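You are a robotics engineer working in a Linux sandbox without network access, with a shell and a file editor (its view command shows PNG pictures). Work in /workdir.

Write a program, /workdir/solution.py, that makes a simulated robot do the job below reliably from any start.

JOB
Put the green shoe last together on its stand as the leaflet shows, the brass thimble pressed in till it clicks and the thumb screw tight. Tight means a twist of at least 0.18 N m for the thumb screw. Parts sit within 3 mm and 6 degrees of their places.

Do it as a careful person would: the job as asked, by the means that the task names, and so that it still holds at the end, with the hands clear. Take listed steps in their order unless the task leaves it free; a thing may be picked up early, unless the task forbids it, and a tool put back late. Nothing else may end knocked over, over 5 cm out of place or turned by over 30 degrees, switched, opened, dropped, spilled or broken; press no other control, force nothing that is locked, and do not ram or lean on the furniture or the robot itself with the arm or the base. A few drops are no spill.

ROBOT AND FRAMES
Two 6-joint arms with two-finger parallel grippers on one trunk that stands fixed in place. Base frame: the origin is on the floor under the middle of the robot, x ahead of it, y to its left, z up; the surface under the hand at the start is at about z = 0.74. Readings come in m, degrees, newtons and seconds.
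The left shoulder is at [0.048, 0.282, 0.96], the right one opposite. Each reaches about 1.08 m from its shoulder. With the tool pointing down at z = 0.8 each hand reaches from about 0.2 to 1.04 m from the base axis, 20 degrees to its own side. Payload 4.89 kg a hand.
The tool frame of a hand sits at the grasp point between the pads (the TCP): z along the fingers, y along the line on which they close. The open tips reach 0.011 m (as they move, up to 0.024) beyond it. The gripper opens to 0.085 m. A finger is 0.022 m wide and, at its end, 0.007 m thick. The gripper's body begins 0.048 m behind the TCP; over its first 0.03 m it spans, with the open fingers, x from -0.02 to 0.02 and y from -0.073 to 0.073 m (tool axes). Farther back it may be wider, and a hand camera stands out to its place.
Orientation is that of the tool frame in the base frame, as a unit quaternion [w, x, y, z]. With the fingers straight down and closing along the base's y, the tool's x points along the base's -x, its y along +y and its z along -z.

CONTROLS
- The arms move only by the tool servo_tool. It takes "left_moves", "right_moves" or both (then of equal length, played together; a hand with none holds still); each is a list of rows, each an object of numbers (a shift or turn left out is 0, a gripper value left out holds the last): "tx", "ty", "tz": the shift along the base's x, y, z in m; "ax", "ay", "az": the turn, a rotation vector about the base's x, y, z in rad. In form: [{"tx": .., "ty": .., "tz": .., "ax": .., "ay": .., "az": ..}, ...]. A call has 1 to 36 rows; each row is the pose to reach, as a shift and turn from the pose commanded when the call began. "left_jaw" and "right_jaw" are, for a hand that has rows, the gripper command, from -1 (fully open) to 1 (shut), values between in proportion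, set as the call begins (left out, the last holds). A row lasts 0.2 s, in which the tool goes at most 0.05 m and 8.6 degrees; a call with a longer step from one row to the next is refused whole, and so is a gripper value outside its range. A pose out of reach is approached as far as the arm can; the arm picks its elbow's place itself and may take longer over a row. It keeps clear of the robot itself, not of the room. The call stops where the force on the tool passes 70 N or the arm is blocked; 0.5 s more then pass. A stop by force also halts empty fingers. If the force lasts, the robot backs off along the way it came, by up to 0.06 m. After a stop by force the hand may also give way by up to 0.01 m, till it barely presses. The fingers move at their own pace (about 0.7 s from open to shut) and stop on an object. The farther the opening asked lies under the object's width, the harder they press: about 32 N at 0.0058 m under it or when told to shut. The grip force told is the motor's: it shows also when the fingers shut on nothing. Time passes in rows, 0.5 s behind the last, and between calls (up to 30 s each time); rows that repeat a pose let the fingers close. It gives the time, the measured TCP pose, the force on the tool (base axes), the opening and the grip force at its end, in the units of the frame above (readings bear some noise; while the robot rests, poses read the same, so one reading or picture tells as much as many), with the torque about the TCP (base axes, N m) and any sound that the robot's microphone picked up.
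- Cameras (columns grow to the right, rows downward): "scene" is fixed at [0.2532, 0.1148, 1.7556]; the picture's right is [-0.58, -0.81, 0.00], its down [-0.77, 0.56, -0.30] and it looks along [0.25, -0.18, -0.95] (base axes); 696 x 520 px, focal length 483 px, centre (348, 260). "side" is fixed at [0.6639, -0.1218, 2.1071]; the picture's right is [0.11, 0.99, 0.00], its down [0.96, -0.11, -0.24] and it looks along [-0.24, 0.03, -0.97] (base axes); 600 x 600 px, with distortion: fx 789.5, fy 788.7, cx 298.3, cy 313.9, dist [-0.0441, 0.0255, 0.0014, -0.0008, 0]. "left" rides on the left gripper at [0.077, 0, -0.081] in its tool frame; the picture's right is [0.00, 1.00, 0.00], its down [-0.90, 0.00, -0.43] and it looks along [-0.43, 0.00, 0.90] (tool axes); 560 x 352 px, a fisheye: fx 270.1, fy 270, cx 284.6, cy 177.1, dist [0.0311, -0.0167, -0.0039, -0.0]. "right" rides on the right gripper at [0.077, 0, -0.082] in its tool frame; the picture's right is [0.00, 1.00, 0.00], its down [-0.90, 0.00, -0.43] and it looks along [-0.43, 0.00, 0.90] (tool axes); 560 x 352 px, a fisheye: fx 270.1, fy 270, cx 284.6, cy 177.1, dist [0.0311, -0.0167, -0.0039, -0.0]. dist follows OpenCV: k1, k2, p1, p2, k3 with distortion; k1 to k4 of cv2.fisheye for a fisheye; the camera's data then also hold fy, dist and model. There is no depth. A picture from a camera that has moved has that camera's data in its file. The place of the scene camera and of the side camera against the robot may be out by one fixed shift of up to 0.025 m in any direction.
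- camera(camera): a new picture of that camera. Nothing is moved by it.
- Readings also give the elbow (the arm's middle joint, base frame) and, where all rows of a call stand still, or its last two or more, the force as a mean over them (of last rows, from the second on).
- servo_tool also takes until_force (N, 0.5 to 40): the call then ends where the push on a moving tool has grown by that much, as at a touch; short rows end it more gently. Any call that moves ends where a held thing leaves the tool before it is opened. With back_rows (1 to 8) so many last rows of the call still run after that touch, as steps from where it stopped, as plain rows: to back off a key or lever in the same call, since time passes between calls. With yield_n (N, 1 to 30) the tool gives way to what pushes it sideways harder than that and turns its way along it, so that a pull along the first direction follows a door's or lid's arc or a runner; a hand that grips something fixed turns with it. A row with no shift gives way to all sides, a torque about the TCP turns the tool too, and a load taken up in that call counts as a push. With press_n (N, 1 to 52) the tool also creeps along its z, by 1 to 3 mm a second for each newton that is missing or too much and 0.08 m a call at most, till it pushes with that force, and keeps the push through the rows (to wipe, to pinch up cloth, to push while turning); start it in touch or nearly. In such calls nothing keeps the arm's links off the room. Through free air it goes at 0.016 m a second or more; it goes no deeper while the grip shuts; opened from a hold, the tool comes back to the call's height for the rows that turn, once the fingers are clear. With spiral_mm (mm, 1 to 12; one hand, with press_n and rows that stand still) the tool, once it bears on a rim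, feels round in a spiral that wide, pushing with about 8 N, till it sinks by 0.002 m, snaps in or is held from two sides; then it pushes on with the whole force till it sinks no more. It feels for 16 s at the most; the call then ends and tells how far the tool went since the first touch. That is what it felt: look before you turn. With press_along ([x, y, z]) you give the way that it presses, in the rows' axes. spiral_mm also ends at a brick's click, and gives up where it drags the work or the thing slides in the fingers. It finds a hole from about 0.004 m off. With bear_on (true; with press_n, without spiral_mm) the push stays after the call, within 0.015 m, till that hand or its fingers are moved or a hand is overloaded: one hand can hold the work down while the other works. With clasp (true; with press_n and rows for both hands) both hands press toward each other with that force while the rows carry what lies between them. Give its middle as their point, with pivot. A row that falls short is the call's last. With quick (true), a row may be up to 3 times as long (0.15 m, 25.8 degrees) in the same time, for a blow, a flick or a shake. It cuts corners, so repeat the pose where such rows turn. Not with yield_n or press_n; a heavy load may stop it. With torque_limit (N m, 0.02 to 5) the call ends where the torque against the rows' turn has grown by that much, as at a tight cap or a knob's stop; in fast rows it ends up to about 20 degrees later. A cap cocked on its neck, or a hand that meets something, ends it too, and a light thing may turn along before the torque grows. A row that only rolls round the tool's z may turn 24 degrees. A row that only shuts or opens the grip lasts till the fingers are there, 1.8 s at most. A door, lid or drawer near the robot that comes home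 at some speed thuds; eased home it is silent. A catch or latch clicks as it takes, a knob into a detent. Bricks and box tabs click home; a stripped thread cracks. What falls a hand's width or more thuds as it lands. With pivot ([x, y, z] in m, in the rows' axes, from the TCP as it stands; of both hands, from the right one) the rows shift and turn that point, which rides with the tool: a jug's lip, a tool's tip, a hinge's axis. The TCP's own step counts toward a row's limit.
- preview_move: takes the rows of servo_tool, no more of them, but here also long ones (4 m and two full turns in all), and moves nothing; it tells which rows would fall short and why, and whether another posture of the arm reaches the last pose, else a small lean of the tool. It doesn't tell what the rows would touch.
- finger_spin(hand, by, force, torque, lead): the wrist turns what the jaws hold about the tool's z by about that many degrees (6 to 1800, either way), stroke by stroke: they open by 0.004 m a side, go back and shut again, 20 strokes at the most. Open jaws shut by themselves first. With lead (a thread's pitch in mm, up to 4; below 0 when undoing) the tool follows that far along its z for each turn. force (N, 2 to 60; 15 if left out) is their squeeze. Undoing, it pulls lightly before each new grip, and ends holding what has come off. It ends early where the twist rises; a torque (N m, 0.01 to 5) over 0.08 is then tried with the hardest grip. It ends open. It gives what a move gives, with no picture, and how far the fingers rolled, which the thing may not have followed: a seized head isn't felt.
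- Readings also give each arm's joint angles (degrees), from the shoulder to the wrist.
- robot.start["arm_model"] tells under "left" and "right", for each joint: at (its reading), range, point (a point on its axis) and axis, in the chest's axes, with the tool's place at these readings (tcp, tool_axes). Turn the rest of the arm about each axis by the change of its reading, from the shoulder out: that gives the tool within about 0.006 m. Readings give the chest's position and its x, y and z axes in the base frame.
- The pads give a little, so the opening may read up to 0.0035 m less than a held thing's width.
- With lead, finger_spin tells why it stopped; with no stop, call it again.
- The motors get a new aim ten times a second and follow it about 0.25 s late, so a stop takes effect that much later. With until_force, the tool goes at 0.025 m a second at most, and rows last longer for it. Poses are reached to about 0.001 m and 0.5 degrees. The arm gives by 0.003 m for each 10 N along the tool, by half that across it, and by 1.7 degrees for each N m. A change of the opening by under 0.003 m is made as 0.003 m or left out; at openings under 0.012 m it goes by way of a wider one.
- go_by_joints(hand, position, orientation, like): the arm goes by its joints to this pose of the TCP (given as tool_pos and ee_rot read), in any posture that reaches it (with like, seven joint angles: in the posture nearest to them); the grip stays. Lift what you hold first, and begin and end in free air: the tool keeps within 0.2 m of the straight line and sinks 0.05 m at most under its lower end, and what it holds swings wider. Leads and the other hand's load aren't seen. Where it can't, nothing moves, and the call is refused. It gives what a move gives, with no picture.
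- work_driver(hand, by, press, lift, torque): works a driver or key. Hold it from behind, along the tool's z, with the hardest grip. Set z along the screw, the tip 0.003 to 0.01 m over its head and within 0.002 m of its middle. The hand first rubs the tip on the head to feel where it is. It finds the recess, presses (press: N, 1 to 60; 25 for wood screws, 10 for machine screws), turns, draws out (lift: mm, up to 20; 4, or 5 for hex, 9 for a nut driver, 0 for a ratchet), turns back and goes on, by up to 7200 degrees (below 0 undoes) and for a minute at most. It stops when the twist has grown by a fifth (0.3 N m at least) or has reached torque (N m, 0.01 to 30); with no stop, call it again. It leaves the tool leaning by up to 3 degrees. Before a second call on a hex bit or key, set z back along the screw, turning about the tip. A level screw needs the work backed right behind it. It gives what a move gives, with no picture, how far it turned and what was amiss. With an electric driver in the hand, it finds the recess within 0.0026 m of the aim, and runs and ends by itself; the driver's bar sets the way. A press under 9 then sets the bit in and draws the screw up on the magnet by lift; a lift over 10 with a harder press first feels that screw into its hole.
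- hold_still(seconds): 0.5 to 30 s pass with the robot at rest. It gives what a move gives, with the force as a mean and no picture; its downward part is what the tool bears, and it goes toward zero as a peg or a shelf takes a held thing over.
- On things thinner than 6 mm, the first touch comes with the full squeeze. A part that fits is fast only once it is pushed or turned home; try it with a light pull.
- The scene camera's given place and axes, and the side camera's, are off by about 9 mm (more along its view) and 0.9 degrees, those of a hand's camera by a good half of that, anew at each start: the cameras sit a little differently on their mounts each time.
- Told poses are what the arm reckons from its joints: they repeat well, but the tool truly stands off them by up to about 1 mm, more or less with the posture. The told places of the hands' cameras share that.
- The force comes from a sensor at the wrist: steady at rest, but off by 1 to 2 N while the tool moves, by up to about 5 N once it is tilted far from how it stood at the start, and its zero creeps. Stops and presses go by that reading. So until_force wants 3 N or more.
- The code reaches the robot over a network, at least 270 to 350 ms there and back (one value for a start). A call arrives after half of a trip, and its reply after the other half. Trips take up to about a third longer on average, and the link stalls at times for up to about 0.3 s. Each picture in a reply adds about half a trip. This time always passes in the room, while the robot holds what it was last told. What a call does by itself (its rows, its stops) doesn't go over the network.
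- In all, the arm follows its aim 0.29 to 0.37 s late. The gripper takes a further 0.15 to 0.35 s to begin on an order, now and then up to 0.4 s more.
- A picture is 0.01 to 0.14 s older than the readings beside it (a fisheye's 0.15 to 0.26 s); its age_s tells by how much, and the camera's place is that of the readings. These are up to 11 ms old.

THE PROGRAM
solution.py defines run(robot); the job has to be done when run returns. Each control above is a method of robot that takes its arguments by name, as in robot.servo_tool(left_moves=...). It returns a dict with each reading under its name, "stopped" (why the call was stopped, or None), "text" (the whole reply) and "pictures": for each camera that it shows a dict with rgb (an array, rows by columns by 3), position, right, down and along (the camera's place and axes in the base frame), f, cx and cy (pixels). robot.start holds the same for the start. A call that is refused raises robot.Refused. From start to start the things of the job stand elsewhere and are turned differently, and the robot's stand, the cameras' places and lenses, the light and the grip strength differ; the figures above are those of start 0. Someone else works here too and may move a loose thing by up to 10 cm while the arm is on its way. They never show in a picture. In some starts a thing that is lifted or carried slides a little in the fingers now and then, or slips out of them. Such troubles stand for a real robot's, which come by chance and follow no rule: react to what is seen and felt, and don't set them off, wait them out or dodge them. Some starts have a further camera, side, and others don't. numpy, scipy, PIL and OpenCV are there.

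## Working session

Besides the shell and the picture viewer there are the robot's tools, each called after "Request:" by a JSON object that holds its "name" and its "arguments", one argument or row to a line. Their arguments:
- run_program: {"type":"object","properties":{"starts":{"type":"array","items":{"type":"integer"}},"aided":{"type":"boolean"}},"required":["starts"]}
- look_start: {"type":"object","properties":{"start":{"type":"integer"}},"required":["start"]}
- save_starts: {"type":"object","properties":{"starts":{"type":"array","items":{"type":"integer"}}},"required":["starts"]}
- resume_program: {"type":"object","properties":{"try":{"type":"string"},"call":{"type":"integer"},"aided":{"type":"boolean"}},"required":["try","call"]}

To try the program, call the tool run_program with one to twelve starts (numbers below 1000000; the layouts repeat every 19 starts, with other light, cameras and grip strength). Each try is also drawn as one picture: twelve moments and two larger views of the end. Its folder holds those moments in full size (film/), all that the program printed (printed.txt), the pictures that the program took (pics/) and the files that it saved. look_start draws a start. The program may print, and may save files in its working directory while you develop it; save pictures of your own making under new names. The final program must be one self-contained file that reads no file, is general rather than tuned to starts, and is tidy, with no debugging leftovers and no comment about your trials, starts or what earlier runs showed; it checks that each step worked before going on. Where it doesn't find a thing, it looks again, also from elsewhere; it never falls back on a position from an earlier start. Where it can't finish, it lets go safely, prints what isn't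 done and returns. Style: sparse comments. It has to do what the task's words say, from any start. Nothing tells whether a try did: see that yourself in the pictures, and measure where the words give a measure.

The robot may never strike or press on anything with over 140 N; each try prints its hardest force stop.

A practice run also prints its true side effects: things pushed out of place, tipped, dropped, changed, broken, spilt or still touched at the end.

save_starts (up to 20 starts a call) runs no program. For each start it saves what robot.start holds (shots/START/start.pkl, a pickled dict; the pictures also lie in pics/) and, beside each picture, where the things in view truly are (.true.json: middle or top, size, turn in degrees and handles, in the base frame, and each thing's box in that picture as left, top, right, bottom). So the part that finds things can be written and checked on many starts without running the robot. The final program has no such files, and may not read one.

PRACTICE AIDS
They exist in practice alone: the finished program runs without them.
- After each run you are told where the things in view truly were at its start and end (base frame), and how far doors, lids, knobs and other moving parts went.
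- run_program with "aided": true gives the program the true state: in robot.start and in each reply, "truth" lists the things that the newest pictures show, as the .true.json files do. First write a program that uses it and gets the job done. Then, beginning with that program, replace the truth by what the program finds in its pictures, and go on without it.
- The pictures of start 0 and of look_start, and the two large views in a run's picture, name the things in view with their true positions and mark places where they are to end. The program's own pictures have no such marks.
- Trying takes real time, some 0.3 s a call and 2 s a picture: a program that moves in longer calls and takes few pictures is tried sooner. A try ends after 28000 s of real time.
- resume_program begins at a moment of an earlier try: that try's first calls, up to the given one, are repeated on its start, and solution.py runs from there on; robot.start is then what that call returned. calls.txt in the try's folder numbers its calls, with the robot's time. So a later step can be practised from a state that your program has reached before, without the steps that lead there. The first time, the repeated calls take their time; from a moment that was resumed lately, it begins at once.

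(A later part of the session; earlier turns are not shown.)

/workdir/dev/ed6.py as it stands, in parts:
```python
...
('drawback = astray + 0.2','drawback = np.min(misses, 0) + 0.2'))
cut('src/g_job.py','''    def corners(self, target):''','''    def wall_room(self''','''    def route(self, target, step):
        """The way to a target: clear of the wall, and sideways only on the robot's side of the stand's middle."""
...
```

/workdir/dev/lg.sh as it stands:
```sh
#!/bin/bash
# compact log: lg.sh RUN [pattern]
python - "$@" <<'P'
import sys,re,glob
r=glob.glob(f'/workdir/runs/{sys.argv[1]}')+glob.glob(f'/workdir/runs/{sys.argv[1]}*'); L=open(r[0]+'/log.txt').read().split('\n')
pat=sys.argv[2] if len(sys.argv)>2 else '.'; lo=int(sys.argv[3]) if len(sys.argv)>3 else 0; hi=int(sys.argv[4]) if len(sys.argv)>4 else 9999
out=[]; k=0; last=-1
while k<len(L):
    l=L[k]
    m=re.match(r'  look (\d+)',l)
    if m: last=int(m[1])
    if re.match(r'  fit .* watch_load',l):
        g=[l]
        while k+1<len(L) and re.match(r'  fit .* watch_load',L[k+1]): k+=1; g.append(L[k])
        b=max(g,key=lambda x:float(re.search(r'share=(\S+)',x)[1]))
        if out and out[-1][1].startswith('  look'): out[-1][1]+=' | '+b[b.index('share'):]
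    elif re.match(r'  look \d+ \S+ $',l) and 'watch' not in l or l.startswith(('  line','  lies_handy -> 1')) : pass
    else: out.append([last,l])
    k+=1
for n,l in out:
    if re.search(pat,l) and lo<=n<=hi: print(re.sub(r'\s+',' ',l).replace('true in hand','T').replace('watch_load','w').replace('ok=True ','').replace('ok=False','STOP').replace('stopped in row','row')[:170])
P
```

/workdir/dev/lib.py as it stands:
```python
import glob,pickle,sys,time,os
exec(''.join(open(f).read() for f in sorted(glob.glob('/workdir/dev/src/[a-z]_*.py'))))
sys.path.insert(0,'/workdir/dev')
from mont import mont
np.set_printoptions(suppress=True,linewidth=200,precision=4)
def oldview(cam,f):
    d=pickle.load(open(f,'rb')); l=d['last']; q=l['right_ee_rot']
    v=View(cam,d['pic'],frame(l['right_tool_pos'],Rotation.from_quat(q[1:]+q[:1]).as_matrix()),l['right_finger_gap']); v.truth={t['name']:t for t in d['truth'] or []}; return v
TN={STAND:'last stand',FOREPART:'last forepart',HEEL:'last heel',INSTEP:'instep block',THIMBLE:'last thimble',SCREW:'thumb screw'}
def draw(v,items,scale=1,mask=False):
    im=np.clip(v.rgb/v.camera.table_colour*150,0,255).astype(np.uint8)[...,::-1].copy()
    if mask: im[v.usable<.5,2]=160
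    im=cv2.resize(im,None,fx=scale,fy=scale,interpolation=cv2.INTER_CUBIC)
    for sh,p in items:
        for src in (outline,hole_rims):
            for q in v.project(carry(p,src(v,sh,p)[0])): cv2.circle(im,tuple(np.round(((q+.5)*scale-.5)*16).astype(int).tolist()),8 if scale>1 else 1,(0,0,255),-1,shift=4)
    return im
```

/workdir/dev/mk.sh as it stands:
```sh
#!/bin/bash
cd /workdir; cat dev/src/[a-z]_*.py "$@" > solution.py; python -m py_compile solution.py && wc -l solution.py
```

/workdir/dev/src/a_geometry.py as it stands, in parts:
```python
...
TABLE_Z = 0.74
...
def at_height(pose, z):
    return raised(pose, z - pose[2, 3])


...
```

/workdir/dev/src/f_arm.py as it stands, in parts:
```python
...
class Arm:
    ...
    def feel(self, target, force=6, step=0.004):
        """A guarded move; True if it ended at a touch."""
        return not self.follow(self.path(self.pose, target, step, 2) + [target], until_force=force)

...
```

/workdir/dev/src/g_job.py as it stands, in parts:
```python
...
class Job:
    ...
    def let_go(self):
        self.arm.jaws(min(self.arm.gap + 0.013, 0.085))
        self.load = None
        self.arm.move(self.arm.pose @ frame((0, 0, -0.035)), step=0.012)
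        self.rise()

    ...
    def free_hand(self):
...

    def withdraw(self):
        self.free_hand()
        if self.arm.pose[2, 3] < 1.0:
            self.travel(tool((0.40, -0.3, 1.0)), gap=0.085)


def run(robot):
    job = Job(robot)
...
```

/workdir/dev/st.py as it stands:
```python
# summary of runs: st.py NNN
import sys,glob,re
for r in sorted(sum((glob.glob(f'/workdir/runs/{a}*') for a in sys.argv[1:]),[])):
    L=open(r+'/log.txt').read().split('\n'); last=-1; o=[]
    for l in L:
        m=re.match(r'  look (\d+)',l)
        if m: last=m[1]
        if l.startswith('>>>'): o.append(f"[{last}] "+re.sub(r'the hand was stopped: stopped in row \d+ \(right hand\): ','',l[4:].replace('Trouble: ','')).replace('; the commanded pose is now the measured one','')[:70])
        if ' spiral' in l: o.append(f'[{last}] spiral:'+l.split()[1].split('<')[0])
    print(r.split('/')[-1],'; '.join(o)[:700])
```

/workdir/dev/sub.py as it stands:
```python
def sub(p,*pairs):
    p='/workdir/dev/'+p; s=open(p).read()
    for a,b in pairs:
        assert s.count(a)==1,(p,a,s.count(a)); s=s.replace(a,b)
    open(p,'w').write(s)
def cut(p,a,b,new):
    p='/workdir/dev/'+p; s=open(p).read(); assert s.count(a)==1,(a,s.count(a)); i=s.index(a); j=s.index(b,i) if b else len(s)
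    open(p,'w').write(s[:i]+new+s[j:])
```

```bash
cd /workdir/dev && cat > /tmp/e2.py <<'EOF'
from sub import *
sub('src/g_job.py',
 ('''    def withdraw(self):
        self.free_hand()
''','''    def withdraw(self):
        with suppress(Trouble, self.robot.Refused):
            self.free_hand()
        if self.load:
            self.arm.feel(at_height(self.arm.pose, TABLE_Z), 4)
            self.let_go()
'''))
EOF
PYTHONPATH=. python /tmp/e2.py; ./mk.sh dev/hooks.py
```

```text
1670 solution.py
```

Request:
{"name": "run_program", "arguments": {
  "starts": [92,93,94,95,96,97,98,99,100,101]
}}

```text
start 92: the program ran to its end; ended at 817 s after 280 calls; force stops 0; side effects: none; picture: runs/033_start92/film.png
truly, at the start (base frame, m): last stand middle [0.45, -0.103, 0.757], turned -176.0 degrees; last forepart middle [0.465, -0.474, 0.762], turned -138.0 degrees; last heel middle [0.306, -0.01, 0.77], turned -62.0 degrees; instep block middle [0.578, 0.009, 0.753], turned 61.0 degrees; last thimble middle [0.412, 0.064, 0.749], turned 117.0 degrees; thumb screw middle [0.557, -0.155, 0.749], turned -168.0 degrees; toe cap middle [0.532, 0.18, 0.757], turned -90.0 degrees; side panel middle [0.457, 0.224, 0.757], turned 90.0 degrees; leaflet middle [0.734, -0.19, 0.873], turned -90.0 degrees; side panel middle [0.457, 0.136, 0.757], turned -90.0 degrees; overlay board middle [0.445, 0.18, 0.748], turned -90.0 degrees; leaflet middle [0.734, 0.42, 0.873], turned -90.0 degrees; eyestay middle [0.4, 0.18, 0.757], turned 0.0 degrees; eyestay middle [0.35, 0.18, 0.757], turned 0.0 degrees; stitching pallet middle [0.44, 0.42, 0.752], turned -90.0 degrees; clamp button middle [0.28, 0.36, 0.746], turned -90.0 degrees
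truly, at the end (base frame, m): last stand middle [0.45, -0.103, 0.757], turned -176.0 degrees; last forepart middle [0.455, -0.143, 0.78], turned -176.0 degrees; last heel middle [0.445, -0.038, 0.788], turned -175.0 degrees; instep block middle [0.449, -0.102, 0.804], turned -176.0 degrees; last thimble middle [0.445, -0.035, 0.81], turned 88.0 degrees; thumb screw middle [0.447, -0.096, 0.809], turned 116.0 degrees; parts block middle [0.33, -0.19, 0.761], turned -90.0 degrees; mesh vamp middle [0.44, 0.67, 0.759], turned -90.0 degrees; vamp rest middle [0.435, 0.67, 0.748], turned -90.0 degrees; stitching pallet middle [0.44, 0.42, 0.752], turned -90.0 degrees; clamp button middle [0.28, 0.36, 0.746], turned -90.0 degrees; leaflet middle [0.734, -0.19, 0.873], turned -90.0 degrees; leaflet middle [0.734, 0.42, 0.873], turned -90.0 degrees; side panel middle [0.457, 0.224, 0.757], turned 90.0 degrees
The last is put together.

start 93: the program ran to its end; ended at 867 s after 308 calls; force stops 0; side effects: none; picture: runs/033_start93/film.png
truly, at the start (base frame, m): last stand middle [0.525, -0.09, 0.757], turned -180.0 degrees; last forepart middle [0.447, -0.338, 0.762], turned -65.0 degrees; last heel middle [0.361, 0.043, 0.77], turned -67.0 degrees; instep block middle [0.561, 0.096, 0.753], turned -93.0 degrees; last thimble middle [0.302, -0.177, 0.749], turned 84.0 degrees; thumb screw middle [0.64, -0.008, 0.749], turned 3.0 degrees; side panel middle [0.507, 0.236, 0.757], turned -90.0 degrees; leaflet middle [0.784, -0.09, 0.873], turned -90.0 degrees; toe cap middle [0.582, 0.28, 0.757], turned -90.0 degrees; eyestay middle [0.45, 0.28, 0.757], turned 0.0 degrees; overlay board middle [0.495, 0.28, 0.748], turned -90.0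 degrees; side panel middle [0.507, 0.324, 0.757], turned 90.0 degrees; eyestay middle [0.4, 0.28, 0.757], turned 0.0 degrees; parts block middle [0.38, -0.09, 0.761], turned -90.0 degrees
truly, at the end (base frame, m): last stand middle [0.525, -0.09, 0.757], turned 180.0 degrees; last forepart middle [0.527, -0.13, 0.78], turned 180.0 degrees; last heel middle [0.525, -0.025, 0.788], turned 180.0 degrees; instep block middle [0.524, -0.089, 0.804], turned 180.0 degrees; last thimble middle [0.526, -0.022, 0.81], turned 85.0 degrees; thumb screw middle [0.522, -0.083, 0.809], turned 147.0 degrees; parts block middle [0.38, -0.09, 0.761], turned -90.0 degrees; stitching pallet middle [0.49, 0.52, 0.752], turned -90.0 degrees; clamp button middle [0.33, 0.46, 0.746], turned -90.0 degrees; mesh vamp middle [0.49, 0.77, 0.759], turned -90.0 degrees; side panel middle [0.507, 0.324, 0.757], turned 90.0 degrees; vamp rest middle [0.485, 0.77, 0.748], turned -90.0 degrees; eyestay middle [0.4, 0.28, 0.757], turned 0.0 degrees; eyestay middle [0.45, 0.28, 0.757], turned 0.0 degrees; overlay board middle [0.495, 0.28, 0.748], turned -90.0 degrees; toe cap middle [0.582, 0.28, 0.757], turned -90.0 degrees
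The last is put together.

start 94: the program ran to its end; ended at 930 s after 332 calls; force stops 0; side effects: none; picture: runs/033_start94/film.png
truly, at the start (base frame, m): last stand middle [0.562, -0.129, 0.757], turned 171.0 degrees; last forepart middle [0.379, -0.335, 0.762], turned -118.0 degrees; last heel middle [0.372, 0.025, 0.77], turned 65.0 degrees; instep block middle [0.485, 0.063, 0.753], turned -60.0 degrees; last thimble middle [0.504, 0.134, 0.749], turned 82.0 degrees; thumb screw middle [0.559, -0.493, 0.749], turned -72.0 degrees; leaflet middle [0.775, -0.13, 0.873], turned -91.0 degrees; toe cap middle [0.582, 0.23, 0.757], turned -90.0 degrees; side panel middle [0.507, 0.186, 0.757], turned -90.0 degrees; side panel middle [0.507, 0.274, 0.757], turned 90.0 degrees; overlay board middle [0.495, 0.23, 0.748], turned -90.0 degrees; eyestay middle [0.45, 0.23, 0.757], turned 0.0 degrees; eyestay middle [0.4, 0.23, 0.757], turned 0.0 degrees; leaflet middle [0.784, 0.47, 0.873], turned -90.0 degrees; parts block middle [0.38, -0.14, 0.761], turned -90.0 degrees; stitching pallet middle [0.49, 0.47, 0.752], turned -90.0 degrees
truly, at the end (base frame, m): last stand middle [0.562, -0.129, 0.757], turned 171.0 degrees; last forepart middle [0.558, -0.169, 0.78], turned 172.0 degrees; last heel middle [0.572, -0.064, 0.788], turned 171.0 degrees; instep block middle [0.56, -0.127, 0.804], turned 173.0 degrees; last thimble middle [0.573, -0.061, 0.81], turned 93.0 degrees; thumb screw middle [0.56, -0.121, 0.809], turned 131.0 degrees; parts block middle [0.38, -0.14, 0.761], turned -90.0 degrees; stitching pallet middle [0.49, 0.47, 0.752], turned -90.0 degrees; clamp button middle [0.33, 0.41, 0.746], turned -90.0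 degrees; mesh vamp middle [0.49, 0.72, 0.759], turned -90.0 degrees; vamp rest middle [0.485, 0.72, 0.748], turned -90.0 degrees; side panel middle [0.507, 0.274, 0.757], turned 90.0 degrees; eyestay middle [0.4, 0.23, 0.757], turned 0.0 degrees; leaflet middle [0.775, -0.13, 0.873], turned -91.0 degrees; eyestay middle [0.45, 0.23, 0.757], turned 0.0 degrees
The last is put together.

start 95: the program ran to its end; ended at 846 s after 292 calls; force stops 0; side effects: none; picture: runs/033_start95/film.png
truly, at the start (base frame, m): last stand middle [0.543, -0.076, 0.757], turned 170.0 degrees; last forepart middle [0.394, -0.321, 0.762], turned 54.0 degrees; last heel middle [0.381, 0.085, 0.77], turned 62.0 degrees; instep block middle [0.343, 0.189, 0.753], turned -136.0 degrees; last thimble middle [0.33, -0.127, 0.749], turned -171.0 degrees; thumb screw middle [0.482, 0.125, 0.749], turned -180.0 degrees; side panel middle [0.507, 0.286, 0.757], turned -90.0 degrees; toe cap middle [0.582, 0.33, 0.757], turned -90.0 degrees; overlay board middle [0.495, 0.33, 0.748], turned -90.0 degrees; eyestay middle [0.45, 0.33, 0.757], turned 0.0 degrees; side panel middle [0.507, 0.374, 0.757], turned 90.0 degrees; leaflet middle [0.763, -0.048, 0.873], turned -93.0 degrees; eyestay middle [0.4, 0.33, 0.757], turned 0.0 degrees; parts block middle [0.38, -0.04, 0.761], turned -90.0 degrees
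truly, at the end (base frame, m): last stand middle [0.543, -0.076, 0.757], turned 170.0 degrees; last forepart middle [0.538, -0.115, 0.78], turned 170.0 degrees; last heel middle [0.554, -0.012, 0.788], turned 170.0 degrees; instep block middle [0.541, -0.074, 0.804], turned 170.0 degrees; last thimble middle [0.555, -0.009, 0.81], turned 85.0 degrees; thumb screw middle [0.541, -0.067, 0.809], turned 145.0 degrees; clamp button middle [0.33, 0.51, 0.746], turned -90.0 degrees; stitching pallet middle [0.49, 0.57, 0.752], turned -90.0 degrees; parts block middle [0.38, -0.04, 0.761], turned -90.0 degrees; side panel middle [0.507, 0.374, 0.757], turned 90.0 degrees; eyestay middle [0.4, 0.33, 0.757], turned 0.0 degrees; eyestay middle [0.45, 0.33, 0.757], turned 0.0 degrees; overlay board middle [0.495, 0.33, 0.748], turned -90.0 degrees; toe cap middle [0.582, 0.33, 0.757], turned -90.0 degrees; mesh vamp middle [0.49, 0.82, 0.759], turned -90.0 degrees; side panel middle [0.507, 0.286, 0.757], turned -90.0 degrees
The last is put together.

start 96: the program ran to its end; ended at 868 s after 320 calls; force stops 0; side effects: none; picture: runs/033_start96/film.png
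truly, at the start (base frame, m): last stand middle [0.475, -0.09, 0.757], turned -180.0 degrees; last forepart middle [0.386, -0.363, 0.762], turned 38.0 degrees; last heel middle [0.291, 0.109, 0.77], turned 10.0 degrees; instep block middle [0.5, 0.122, 0.753], turned -55.0 degrees; last thimble middle [0.383, 0.07, 0.749], turned -151.0 degrees; thumb screw middle [0.26, -0.055, 0.749], turned 148.0 degrees; toe cap middle [0.532, 0.28, 0.757], turned -90.0 degrees; leaflet middle [0.663, -0.12, 0.873], turned -91.0 degrees; side panel middle [0.457, 0.236, 0.757], turned -90.0 degrees; leaflet middle [0.733, 0.52, 0.873], turned -90.0 degrees; side panel middle [0.457, 0.324, 0.757], turned 90.0 degrees; overlay board middle [0.445, 0.28, 0.748], turned -90.0 degrees; eyestay middle [0.4, 0.28, 0.757], turned 0.0 degrees; eyestay middle [0.35, 0.28, 0.757], turned 0.0 degrees; stitching pallet middle [0.44, 0.52, 0.752], turned -90.0 degrees
truly, at the end (base frame, m): last stand middle [0.475, -0.09, 0.757], turned -180.0 degrees; last forepart middle [0.477, -0.13, 0.78], turned -180.0 degrees; last heel middle [0.474, -0.025, 0.788], turned -179.0 degrees; instep block middle [0.473, -0.088, 0.804], turned -179.0 degrees; last thimble middle [0.475, -0.022, 0.81], turned 88.0 degrees; thumb screw middle [0.472, -0.082, 0.809], turned 143.0 degrees; stitching pallet middle [0.44, 0.52, 0.752], turned -90.0 degrees; parts block middle [0.33, -0.09, 0.761], turned -90.0 degrees; leaflet middle [0.663, -0.12, 0.873], turned -91.0 degrees; mesh vamp middle [0.44, 0.77, 0.759], turned -90.0 degrees; side panel middle [0.457, 0.324, 0.757], turned 90.0 degrees; vamp rest middle [0.435, 0.77, 0.748], turned -90.0 degrees; leaflet middle [0.733, 0.52, 0.873], turned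 -90.0 degrees; eyestay middle [0.4, 0.28, 0.757], turned 0.0 degrees; eyestay middle [0.35, 0.28, 0.757], turned 0.0 degrees; overlay board middle [0.445, 0.28, 0.748], turned -90.0 degrees
The last is put together.

start 97: the program ran to its end; ended at 844 s after 322 calls; force stops 0; side effects: none; picture: runs/033_start97/film.png
truly, at the start (base frame, m): last stand middle [0.469, -0.046, 0.757], turned -177.0 degrees; last forepart middle [0.403, -0.276, 0.762], turned -101.0 degrees; last heel middle [0.31, 0.095, 0.77], turned -112.0 degrees; instep block middle [0.486, 0.153, 0.753], turned -18.0 degrees; last thimble middle [0.239, -0.019, 0.749], turned 157.0 degrees; thumb screw middle [0.294, -0.182, 0.749], turned -98.0 degrees; toe cap middle [0.532, 0.33, 0.757], turned -90.0 degrees; side panel middle [0.457, 0.286, 0.757], turned -90.0 degrees; side panel middle [0.457, 0.374, 0.757], turned 90.0 degrees; overlay board middle [0.445, 0.33, 0.748], turned -90.0 degrees; eyestay middle [0.4, 0.33, 0.757], turned 0.0 degrees; eyestay middle [0.35, 0.33, 0.757], turned 0.0 degrees; leaflet middle [0.734, 0.57, 0.873], turned -90.0 degrees; leaflet middle [0.734, -0.04, 0.873], turned -90.0 degrees; stitching pallet middle [0.44, 0.57, 0.752], turned -90.0 degrees
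truly, at the end (base frame, m): last stand middle [0.469, -0.046, 0.757], turned -177.0 degrees; last forepart middle [0.473, -0.086, 0.78], turned -178.0 degrees; last heel middle [0.466, 0.018, 0.788], turned -177.0 degrees; instep block middle [0.468, -0.045, 0.804], turned -179.0 degrees; last thimble middle [0.467, 0.021, 0.81], turned 52.0 degrees; thumb screw middle [0.467, -0.039, 0.809], turned 126.0 degrees; stitching pallet middle [0.44, 0.57, 0.752], turned -90.0 degrees; clamp button middle [0.28, 0.51, 0.746], turned -90.0 degrees; side panel middle [0.457, 0.374, 0.757], turned 90.0 degrees; parts block middle [0.33, -0.04, 0.761], turned -90.0 degrees; eyestay middle [0.4, 0.33, 0.757], turned 0.0 degrees; eyestay middle [0.35, 0.33, 0.757], turned 0.0 degrees; overlay board middle [0.445, 0.33, 0.748], turned -90.0 degrees; toe cap middle [0.532, 0.33, 0.757], turned -90.0 degrees; leaflet middle [0.734, 0.57, 0.873], turned -90.0 degrees; side panel middle [0.457, 0.286, 0.757], turned -90.0 degrees
The last is put together.

start 98: the program ran to its end; ended at 894 s after 307 calls; force stops 0; side effects: none; picture: runs/033_start98/film.png
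truly, at the start (base frame, m): last stand middle [0.565, -0.12, 0.757], turned -179.0 degrees; last forepart middle [0.633, -0.389, 0.762], turned 65.0 degrees; last heel middle [0.436, -0.007, 0.77], turned -32.0 degrees; instep block middle [0.666, 0.087, 0.753], turned -115.0 degrees; last thimble middle [0.475, -0.084, 0.749], turned -17.0 degrees; thumb screw middle [0.677, 0.006, 0.749], turned -18.0 degrees; side panel middle [0.557, 0.186, 0.757], turned -90.0 degrees; eyestay middle [0.5, 0.23, 0.757], turned 0.0 degrees; toe cap middle [0.632, 0.23, 0.757], turned -90.0 degrees; overlay board middle [0.545, 0.23, 0.748], turned -90.0 degrees; eyestay middle [0.45, 0.23, 0.757], turned 0.0 degrees; side panel middle [0.557, 0.274, 0.757], turned 90.0 degrees; parts block middle [0.43, -0.14, 0.761], turned -90.0 degrees; clamp button middle [0.38, 0.41, 0.746], turned -90.0 degrees; leaflet middle [0.834, -0.14, 0.873], turned -90.0 degrees; stitching pallet middle [0.54, 0.47, 0.752], turned -90.0 degrees
truly, at the end (base frame, m): last stand middle [0.565, -0.12, 0.757], turned -179.0 degrees; last forepart middle [0.567, -0.16, 0.78], turned -179.0 degrees; last heel middle [0.564, -0.056, 0.788], turned -178.0 degrees; instep block middle [0.563, -0.118, 0.804], turned -179.0 degrees; last thimble middle [0.564, -0.053, 0.81], turned 105.0 degrees; thumb screw middle [0.562, -0.112, 0.809], turned 133.0 degrees; parts block middle [0.43, -0.14, 0.761], turned -90.0 degrees; clamp button middle [0.38, 0.41, 0.746], turned -90.0 degrees; stitching pallet middle [0.54, 0.47, 0.752], turned -90.0 degrees; mesh vamp middle [0.54, 0.72, 0.759], turned -90.0 degrees; vamp rest middle [0.535, 0.72, 0.748], turned -90.0 degrees; side panel middle [0.557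, 0.274, 0.757], turned 90.0 degrees; eyestay middle [0.45, 0.23, 0.757], turned 0.0 degrees
The last is put together.

start 99: the program ran to its end; ended at 1591 s after 790 calls; force stops 0; side effects: none; picture: runs/033_start99/film.png
truly, at the start (base frame, m): last stand middle [0.501, -0.04, 0.757], turned 179.0 degrees; last forepart middle [0.467, -0.363, 0.762], turned 99.0 degrees; last heel middle [0.382, 0.1, 0.77], turned -13.0 degrees; instep block middle [0.598, 0.178, 0.753], turned 163.0 degrees; last thimble middle [0.629, 0.023, 0.749], turned -22.0 degrees; thumb screw middle [0.294, 0.115, 0.749], turned -146.0 degrees; toe cap middle [0.582, 0.33, 0.757], turned -90.0 degrees; side panel middle [0.507, 0.286, 0.757], turned -90.0 degrees; side panel middle [0.507, 0.374, 0.757], turned 90.0 degrees; overlay board middle [0.495, 0.33, 0.748], turned -90.0 degrees; eyestay middle [0.45, 0.33, 0.757], turned 0.0 degrees; leaflet middle [0.784, -0.04, 0.873], turned -90.0 degrees; leaflet middle [0.783, 0.57, 0.873], turned -90.0 degrees; eyestay middle [0.4, 0.33, 0.757], turned 0.0 degrees; stitching pallet middle [0.49, 0.57, 0.752], turned -90.0 degrees
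truly, at the end (base frame, m): last stand middle [0.501, -0.04, 0.757], turned 179.0 degrees; last forepart middle [0.502, -0.08, 0.78], turned 178.0 degrees; last heel middle [0.504, 0.026, 0.788], turned 178.0 degrees; instep block middle [0.421, -0.027, 0.764], turned -176.0 degrees; last thimble middle [0.629, 0.023, 0.749], turned -22.0 degrees; thumb screw middle [0.294, 0.115, 0.749], turned -146.0 degrees; clamp button middle [0.33, 0.51, 0.746], turned -90.0 degrees; stitching pallet middle [0.49, 0.57, 0.752], turned -90.0 degrees; parts block middle [0.38, -0.04, 0.761], turned -90.0 degrees; side panel middle [0.507, 0.374, 0.757], turned 90.0 degrees; eyestay middle [0.4, 0.33, 0.757], turned 0.0 degrees; eyestay middle [0.45, 0.33, 0.757], turned 0.0 degrees; overlay board middle [0.495, 0.33, 0.748], turned -90.0 degrees; toe cap middle [0.582, 0.33, 0.757], turned -90.0 degrees; mesh vamp middle [0.49, 0.82, 0.759], turned -90.0 degrees; side panel middle [0.507, 0.286, 0.757], turned -90.0 degrees
Not done: instep block in its place, thimble pressed in, thumb screw tight, last centred on the stand

start 100: the program ran to its end; ended at 896 s after 325 calls; force stops 0; side effects: none; picture: runs/033_start100/film.png
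truly, at the start (base frame, m): last stand middle [0.563, -0.067, 0.757], turned -166.0 degrees; last forepart middle [0.508, -0.307, 0.762], turned 33.0 degrees; last heel middle [0.37, 0.127, 0.77], turned -147.0 degrees; instep block middle [0.366, -0.143, 0.753], turned 171.0 degrees; last thimble middle [0.476, 0.113, 0.749], turned -112.0 degrees; thumb screw middle [0.32, 0.014, 0.749], turned -167.0 degrees; side panel middle [0.507, 0.286, 0.757], turned -90.0 degrees; toe cap middle [0.582, 0.33, 0.757], turned -90.0 degrees; eyestay middle [0.45, 0.33, 0.757], turned 0.0 degrees; overlay board middle [0.495, 0.33, 0.748], turned -90.0 degrees; side panel middle [0.507, 0.374, 0.757], turned 90.0 degrees; eyestay middle [0.4, 0.33, 0.757], turned 0.0 degrees; parts block middle [0.38, -0.04, 0.761], turned -90.0 degrees; leaflet middle [0.774, -0.042, 0.873], turned -89.0 degrees
truly, at the end (base frame, m): last stand middle [0.563, -0.067, 0.757], turned -166.0 degrees; last forepart middle [0.575, -0.106, 0.78], turned -165.0 degrees; last heel middle [0.547, -0.005, 0.788], turned -165.0 degrees; instep block middle [0.562, -0.066, 0.804], turned -165.0 degrees; last thimble middle [0.546, -0.002, 0.81], turned 97.0 degrees; thumb screw middle [0.558, -0.061, 0.809], turned 113.0 degrees; clamp button middle [0.33, 0.51, 0.746], turned -90.0 degrees; stitching pallet middle [0.49, 0.57, 0.752], turned -90.0 degrees; parts block middle [0.38, -0.04, 0.761], turned -90.0 degrees; side panel middle [0.507, 0.374, 0.757], turned 90.0 degrees; eyestay middle [0.4, 0.33, 0.757], turned 0.0 degrees; eyestay middle [0.45, 0.33, 0.757], turned 0.0 degrees; overlay board middle [0.495, 0.33, 0.748], turned -90.0 degrees; toe cap middle [0.582, 0.33, 0.757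], turned -90.0 degrees; mesh vamp middle [0.49, 0.82, 0.759], turned -90.0 degrees; side panel middle [0.507, 0.286, 0.757], turned -90.0 degrees
The last is put together.

start 101: the program ran to its end; ended at 839 s after 290 calls; force stops 0; side effects: none; picture: runs/033_start101/film.png
truly, at the start (base frame, m): last stand middle [0.542, -0.031, 0.757], turned 15.0 degrees; last forepart middle [0.42, -0.299, 0.762], turned -89.0 degrees; last heel middle [0.393, 0.17, 0.77], turned -104.0 degrees; instep block middle [0.694, 0.193, 0.753], turned 26.0 degrees; last thimble middle [0.394, -0.165, 0.749], turned 178.0 degrees; thumb screw middle [0.391, -0.198, 0.749], turned 101.0 degrees; toe cap middle [0.582, 0.33, 0.757], turned -90.0 degrees; side panel middle [0.507, 0.286, 0.757], turned -90.0 degrees; side panel middle [0.507, 0.374, 0.757], turned 90.0 degrees; leaflet middle [0.784, 0.57, 0.873], turned -90.0 degrees; leaflet middle [0.76, -0.145, 0.873], turned -94.0 degrees; overlay board middle [0.495, 0.33, 0.748], turned -90.0 degrees; eyestay middle [0.45, 0.33, 0.757], turned 0.0 degrees; parts block middle [0.371, -0.072, 0.761], turned -53.0 degrees; eyestay middle [0.4, 0.33, 0.757], turned 0.0 degrees; stitching pallet middle [0.49, 0.57, 0.752], turned -90.0 degrees
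truly, at the end (base frame, m): last stand middle [0.542, -0.031, 0.757], turned 15.0 degrees; last forepart middle [0.53, 0.007, 0.78], turned 15.0 degrees; last heel middle [0.559, -0.094, 0.788], turned 15.0 degrees; instep block middle [0.544, -0.032, 0.804], turned 16.0 degrees; last thimble middle [0.559, -0.098, 0.81], turned 89.0 degrees; thumb screw middle [0.547, -0.038, 0.809], turned 165.0 degrees; clamp button middle [0.33, 0.51, 0.746], turned -90.0 degrees; stitching pallet middle [0.49, 0.57, 0.752], turned -90.0 degrees; parts block middle [0.371, -0.072, 0.761], turned -53.0 degrees; side panel middle [0.507, 0.374, 0.757], turned 90.0 degrees; eyestay middle [0.4, 0.33, 0.757], turned 0.0 degrees; eyestay middle [0.45, 0.33, 0.757], turned 0.0 degrees; overlay board middle [0.495, 0.33, 0.748], turned -90.0 degrees; toe cap middle [0.582, 0.33, 0.757], turned -90.0 degrees; mesh vamp middle [0.49, 0.82, 0.759], turned -90.0 degrees; side panel middle [0.507, 0.286, 0.757], turned -90.0 degrees
The last is put together.
```

```bash
cd /workdir/dev && python st.py 033; ./lg.sh 033_start99 . 33 75 | head -70
```

```text
033_start100 [21] the held thing left the tool; [73] The last is put together.
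033_start101 [30] spiral:lower_home; [38] spiral:lower_home; [62] The last is put together.
033_start92 [58] The last is put together.
033_start93 [60] The last is put together.
033_start94 [33] the fingers missed the instep block; [70] The last is put together.
033_start95 [58] spiral:set_pin; [58] The last is put together.
033_start96 [19] something is in the way to the forepart; [68] The last is put together.
033_start97 [33] something is in the way to the instep block; [57] the held thing left the tool; [81] The last is put together.
033_start98 [19] something is in the way to the forepart; [31] spiral:lower_home; [58] spiral:set_pin; [69] The last is put together.
033_start99 [20] the held thing left the tool; [49] the held thing left the tool; [65] the held thing left the tool; [85] the instep block wasn't found; [99] the instep block wasn't found; [119] the instep block wasn't found; [133] the instep block wasn't found; [158] the instep block wasn't found; [172] the instep block wasn't found; [187] the instep block wasn't found; [201] the instep block wasn't found; [216] the instep block wasn't found; [230] the instep block wasn't found; [245] the instep block wasn't found; [259] the instep block wasn't found; [279] the instep block wasn't found; [279] Not done: instep block in its place, thimble pressed in, thumb screw t
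 locate forepart sure=0.92 at [ 468.1 -364.9 740. ] yaw 102.7 moved 0
 178s close_on<take_part [] off=[0.1 0. 0.3] z=0.7589 F=[-0.1, 0.1, 0.5] gap=0.0796 
 fit forepart take_part<fetch share=0.84 change=[ 0.4 0.4 0.1 0.1 -0.1 0. ] 
 look 35 w<take_part | share=0.89 change=[-0.1 -0.5 0.6 0.9 -0.3 -0. ] 
 look 36 w<fit_part | share=0.90 change=[-0.7 1.1 -0.3 -1.3 -0.2 0.3] 
 200s lower_home<g [6] STOP off=[-0.1 -0.3 4.3] z=0.7773 F=[0.1, 0.5, -1.6] gap=0.0796 
 look 37 w<lower_home | share=0.79 change=[-0.3 -0.1 1. 1.1 -0. 0.1] 
 lower_home -> 1.0
 fit stand inspect<fit_part share=0.99 change=[-0.1 0.1 -2.1 -0.1 -0. -0. ] on stand=[-0.1 0.1 -2.1 -0.1 -0. -0. ]
 fit forepart inspect<fit_part share=0.85 change=[-0.3 -0.5 0.3 0.2 0.1 -0.7] on stand=[-0.2 -0.5 1.1 0.2 0.1 -0.7]
 search heel [(0.89, [381.0, 93.0]), (0.71, [444.0, -369.0]), (0.5, [606.0, 177.0]), (0.3, [717.0, 93.0])]
 locate heel sure=0.95 at [382.3 94.8 740. ] yaw -12.8 moved 2
 235s close_on<take_part [] off=[0. 0. 0.3] z=0.7908 F=[-0.6, -0.3, 3.2] gap=0.0788 
 fit heel take_part<fetch share=0.93 change=[-0.1 0.5 0. -0. 0.2 -0.2] 
 look 42 w<take_part | share=0.95 change=[-0.4 -0.1 0.1 -0.2 0.4 -0.1] 
 look 43 w<fit_part | share=0.91 change=[-1.1 -0.1 -0.1 -0.1 0.4 -0. ] 
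 261s lower_home<g [6] STOP off=[-0.1 1. 4. ] z=0.8096 F=[0.0, 0.4, -1.4] gap=0.0788 
 look 44 w<lower_home | share=0.93 change=[-0.3 0.1 0.6 0.2 -0.5 -0.2] 
 lower_home -> 1.0
 fit stand inspect<fit_part share=1.00 change=[ 0. 0.2 -2.4 -0.1 0. 0. ] on stand=[ 0. 0.2 -2.4 -0.1 0. 0. ]
 fit forepart inspect<fit_part share=0.87 change=[ 0.1 -0. -0.3 0. 0. -0.4] on stand=[-0.1 -0.8 0.8 0.2 0.1 -1.1]
 fit heel inspect<fit_part share=0.91 change=[-0.3 -1. 0.4 -0.1 0. 0.3] on stand=[-2.1 -1.5 1.2 -0.1 0. -0.3]
 search instep block [(0.92, [599.0, 178.0]), (0.63, [384.0, 96.0]), (0.59, [511.0, -350.0]), (0.58, [432.0, -378.0])]
 locate instep block sure=0.93 at [599.3 179.2 740. ] yaw 163.5 moved 1
 304s close_on<take_part [] off=[-0.1 0.1 0.2] z=0.7634 F=[0.0, 0.2, 0.3] gap=0.046 
 fit instep block take_part<fetch share=0.72 change=[-0.1 -0.4 0.1 -0. -0.1 -0.2] 
 look 49 w<take_part | share=0.78 change=[-0.3 0.6 0. -0.2 -0. 0.3] 
 311s convey<fit_part [] STOP off=[ 11.6 219.2 -65.3] z=0.7928 F=[0.0, 0.3, 0.6] gap=0.0 row 6 (right hand): the held thing left the tool; the commanded pose is now the m
>>> Trouble: the hand was stopped: row 6 (right hand): the held thing left the tool; the commanded pose is now the measured one
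 fit stand inspect<work share=0.99 change=[ 0.1 0. -2.5 -0. 0. -0. ] on stand=[ 0.1 0. -2.5 -0. 0. -0. ]
 fit forepart inspect<work share=0.83 change=[ 0. -0.1 0.4 -0. 0. -0.1] on stand=[-0.2 -1. 1.1 0.2 0.1 -1.1]
 fit heel inspect<work share=0.90 change=[-0. 0. 0.2 -0.1 0. -0.1] on stand=[-2.2 -1.4 1.4 -0.2 0. -0.4]
 stray_points instep block near [511. 187. 793.] [[568.0, 188.0, 750.0]]
 stray_points instep block near [568. 188. 750.] [[568.0, 188.0, 750.0], [528.0, 256.0, 838.0], [632.0, 136.0, 814.0]]
 identify instep block sure=0.96 middle [572.2 179.2 754.2] tilt 1 views [58, 59, 60, 61, 62]
 locate instep block sure=0.91 at [572.2 180.3 740. ] yaw 165.9 moved 1
 396s close_on<take_part [] off=[0. 0. 0.1] z=0.7638 F=[-0.3, -0.1, 0.5] gap=0.0455 
 fit instep block take_part<fetch share=0.78 change=[-0.8 0.1 0.1 0. -0.1 -0.3] 
 look 65 w<take_part | share=0.93 change=[ 0. 0.6 1.1 -0.6 -0. 0.2] 
 406s convey<fit_part [] STOP off=[ 0. -0.5 -0.4] z=0.8570 F=[-0.5, 0.3, 0.3] gap=0.0343 row 20 (right hand): the held thing left the tool; the commanded pose is now the 
>>> Trouble: the hand was stopped: row 20 (right hand): the held thing left the tool; the commanded pose is now the measured one
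 fit stand inspect<work share=0.93 change=[-0.1 -0. -2.5 -0. 0. -0. ] on stand=[-0.1 -0. -2.5 -0. 0. -0. ]
 fit forepart inspect<work share=0.86 change=[ 0.2 -0.1 0. 0. 0.1 -0.3] on stand=[ 0.1 -1. 1.1 0.2 0.2 -1.4]
 fit heel inspect<work share=0.85 change=[-0. -0.1 -0.3 -0.1 0. 0.1] on stand=[-2.1 -1.5 1.1 -0.3 0. -0.3]
 stray_points instep block near [499. -32. 857.] [[432.0, -32.0, 758.0], [700.0, -164.0, 830.0], [756.0, -148.0, 774.0]]
 stray_points instep block near [432. -32. 758.] [[432.0, -32.0, 766.0]]
 identify instep block sure=0.17 middle [430.2 -26.2 768.5] tilt 48 views [75, 76, 77, 78, 79]
 stray_points instep block near [ 700. -164. 830.] [[712.0, -172.0, 806.0], [716.0, -108.0, 822.0]]
 identify instep block sure=0.26 middle [ 724.5 -195.5 793.3] tilt 138 views [80, 81, 82, 83, 84]
 search instep block [(0.68, [422.0, -26.0]), (0.58, [510.0, 32.0]), (0.54, [511.0, -123.0]), (0.43, [725.0, 103.0])]
```

View /workdir/runs/033_start99/film.png

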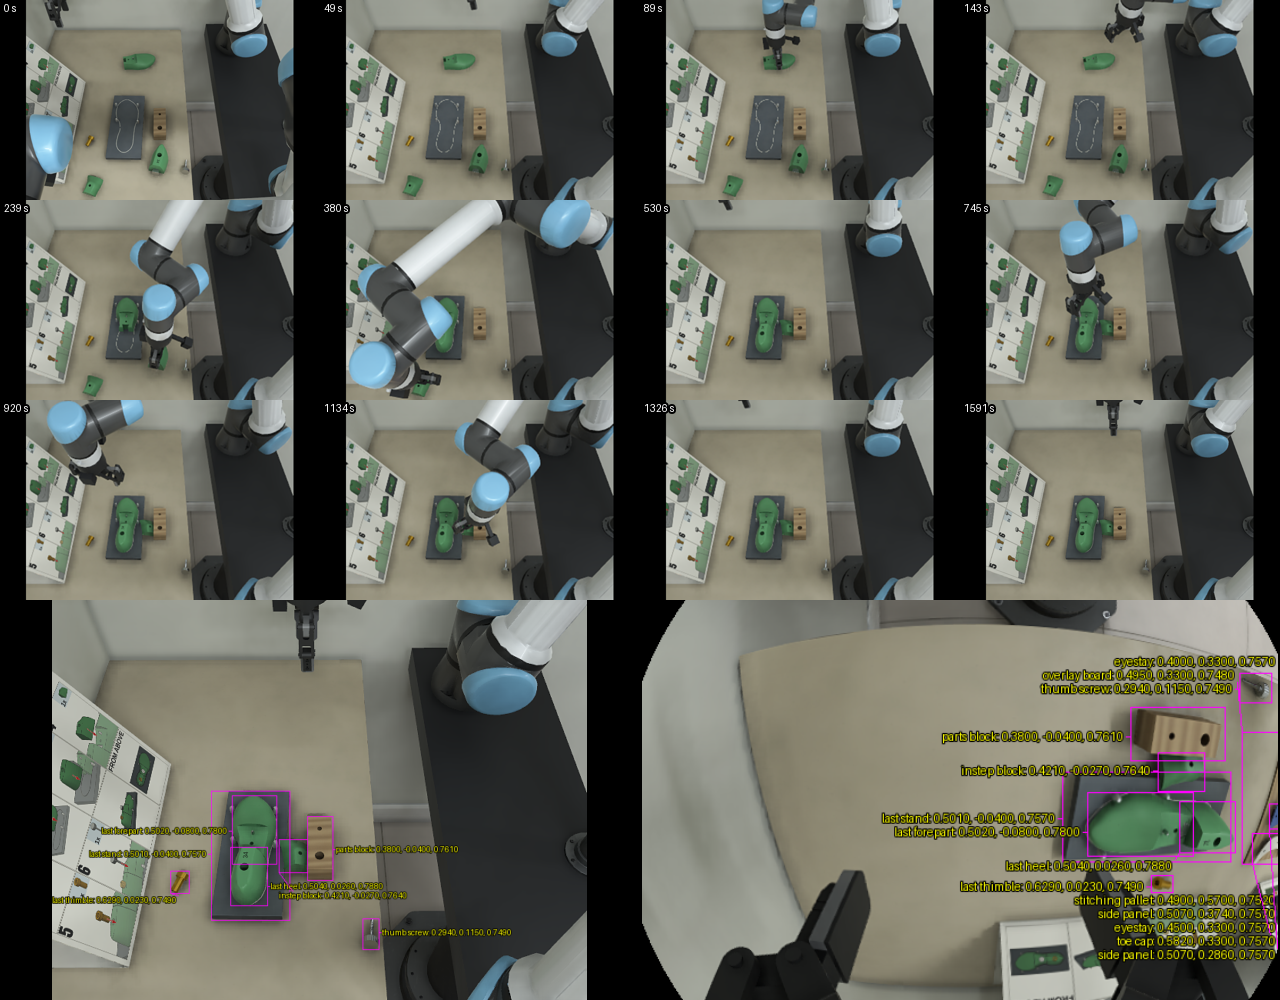

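```bash
cd /workdir/dev && cat show.py; python show.py 033_start99 75 76 77 78 79 -z; ./lg.sh 033_start99 'identify|locate' 75 300 | head -40
```

```text
from lib import *
SH={s.name:s for s in TN}
def view(r,n,cam=None):
    d=pickle.load(open(f'{r}/v{n:03d}.pkl','rb'))
    if cam is None: cam=Camera(); cam.mount=d['mount']; cam.table_colour=d['colour']
    v=View(cam,d['pic'],d['hand'],d['gap'],d['stand']); v.d=d; v.n=n; v.truth={t['name']:t for t in d['truth'] or []}; return v
def fits(r):
    o=[]
    if not os.path.exists(f'{r}/fits.pkl'): return o
    f=open(f'{r}/fits.pkl','rb')
    while True:
        try: o.append(pickle.load(f))
        except EOFError: return o
def rundir(a): return glob.glob(f'/workdir/runs/{a}*')[0]
if __name__=='__main__':
    r=rundir(sys.argv[1]); F=fits(r); ims=[]; args=[a for a in sys.argv[2:] if a[0]!='-']; z='-z' in sys.argv
    for n in map(int,args):
        v=view(r,n); it=[(SH[f[0]],f[3]) for f in F if n in f[1]] if '-n' not in sys.argv else []
        if (v.camera.table_colour==1).all(): v.camera.table_colour=np.float32([150]*3)
        im=draw(v,it,2 if z else 1,'-m' in sys.argv)
        if z: im=im[100:660,280:840].copy()
        cv2.putText(im,f"{n} {v.d['who'][:30]}",(5,15),0,0.5,(0,255,255),1); ims.append(im)
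    mont(ims,min(3,len(ims)),'/workdir/view/a.png')
 locate instep block sure=0.27 at [429. -30.4 740. ] yaw 179.2 moved 8
 identify instep block sure=0.33 middle [422.3 -29.7 774.2] tilt 126 views [94, 95, 96, 97, 98]
 locate instep block sure=0.24 at [430.1 -30. 740. ] yaw -179.7 moved 8
 identify instep block sure=0.33 middle [422.8 -29.4 773.3] tilt 126 views [109, 110, 111, 112, 113]
 identify instep block sure=0.33 middle [ 716.3 -189.9 801. ] tilt 136 views [114, 115, 116, 117, 118]
 locate instep block sure=0.22 at [430.3 -30.6 740. ] yaw 176.5 moved 9
 identify instep block sure=0.33 middle [422.6 -29.7 773.7] tilt 125 views [128, 129, 130, 131, 132]
 locate instep block sure=0.29 at [431.1 -30.4 740. ] yaw 177.9 moved 11
 identify instep block sure=0.35 middle [422.2 -29.4 774.6] tilt 126 views [143, 144, 145, 146, 147]
 identify instep block sure=0.31 middle [ 717.9 -189.4 798.5] tilt 135 views [148, 149, 150, 151, 152]
 identify instep block sure=0.40 middle [727.7 -90.1 803.7] tilt 140 views [153, 154, 155, 156, 157]
 locate instep block sure=0.26 at [429.7 -30.3 740. ] yaw 177.4 moved 9
 identify instep block sure=0.34 middle [422.1 -29.9 774.5] tilt 126 views [167, 168, 169, 170, 171]
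 locate instep block sure=0.28 at [430.4 -29.8 740. ] yaw -179.8 moved 9
 identify instep block sure=0.37 middle [421.1 -27.3 774.8] tilt 126 views [182, 183, 184, 185, 186]
 locate instep block sure=0.20 at [428.8 -30.1 740. ] yaw 179.9 moved 8
 identify instep block sure=0.34 middle [421.5 -27.3 774.6] tilt 126 views [196, 197, 198, 199, 200]
 locate instep block sure=0.28 at [430.8 -30.4 740. ] yaw 179.6 moved 11
 identify instep block sure=0.35 middle [422.5 -29.1 773.6] tilt 126 views [211, 212, 213, 214, 215]
 locate instep block sure=0.25 at [429.2 -30.5 740. ] yaw 178.6 moved 8
 identify instep block sure=0.34 middle [422.4 -29.8 773.9] tilt 125 views [225, 226, 227, 228, 229]
 locate instep block sure=0.27 at [430.7 -30.3 740. ] yaw 178.6 moved 8
 identify instep block sure=0.34 middle [422.4 -29.7 774.1] tilt 125 views [240, 241, 242, 243, 244]
 locate instep block sure=0.25 at [429.3 -30.3 740. ] yaw 179.2 moved 8
 identify instep block sure=0.35 middle [421.9 -27.2 773.7] tilt 126 views [254, 255, 256, 257, 258]
 locate instep block sure=0.45 at [420.4 -29.3 740. ] yaw -138.9 moved 9
 identify instep block sure=0.35 middle [422.3 -29.6 774.2] tilt 125 views [269, 270, 271, 272, 273]
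 identify instep block sure=0.37 middle [724.2 -89.2 806.9] tilt 140 views [274, 275, 276, 277, 278]
 locate instep block sure=0.21 at [429.4 -30.4 740. ] yaw 178.8 moved 9
```

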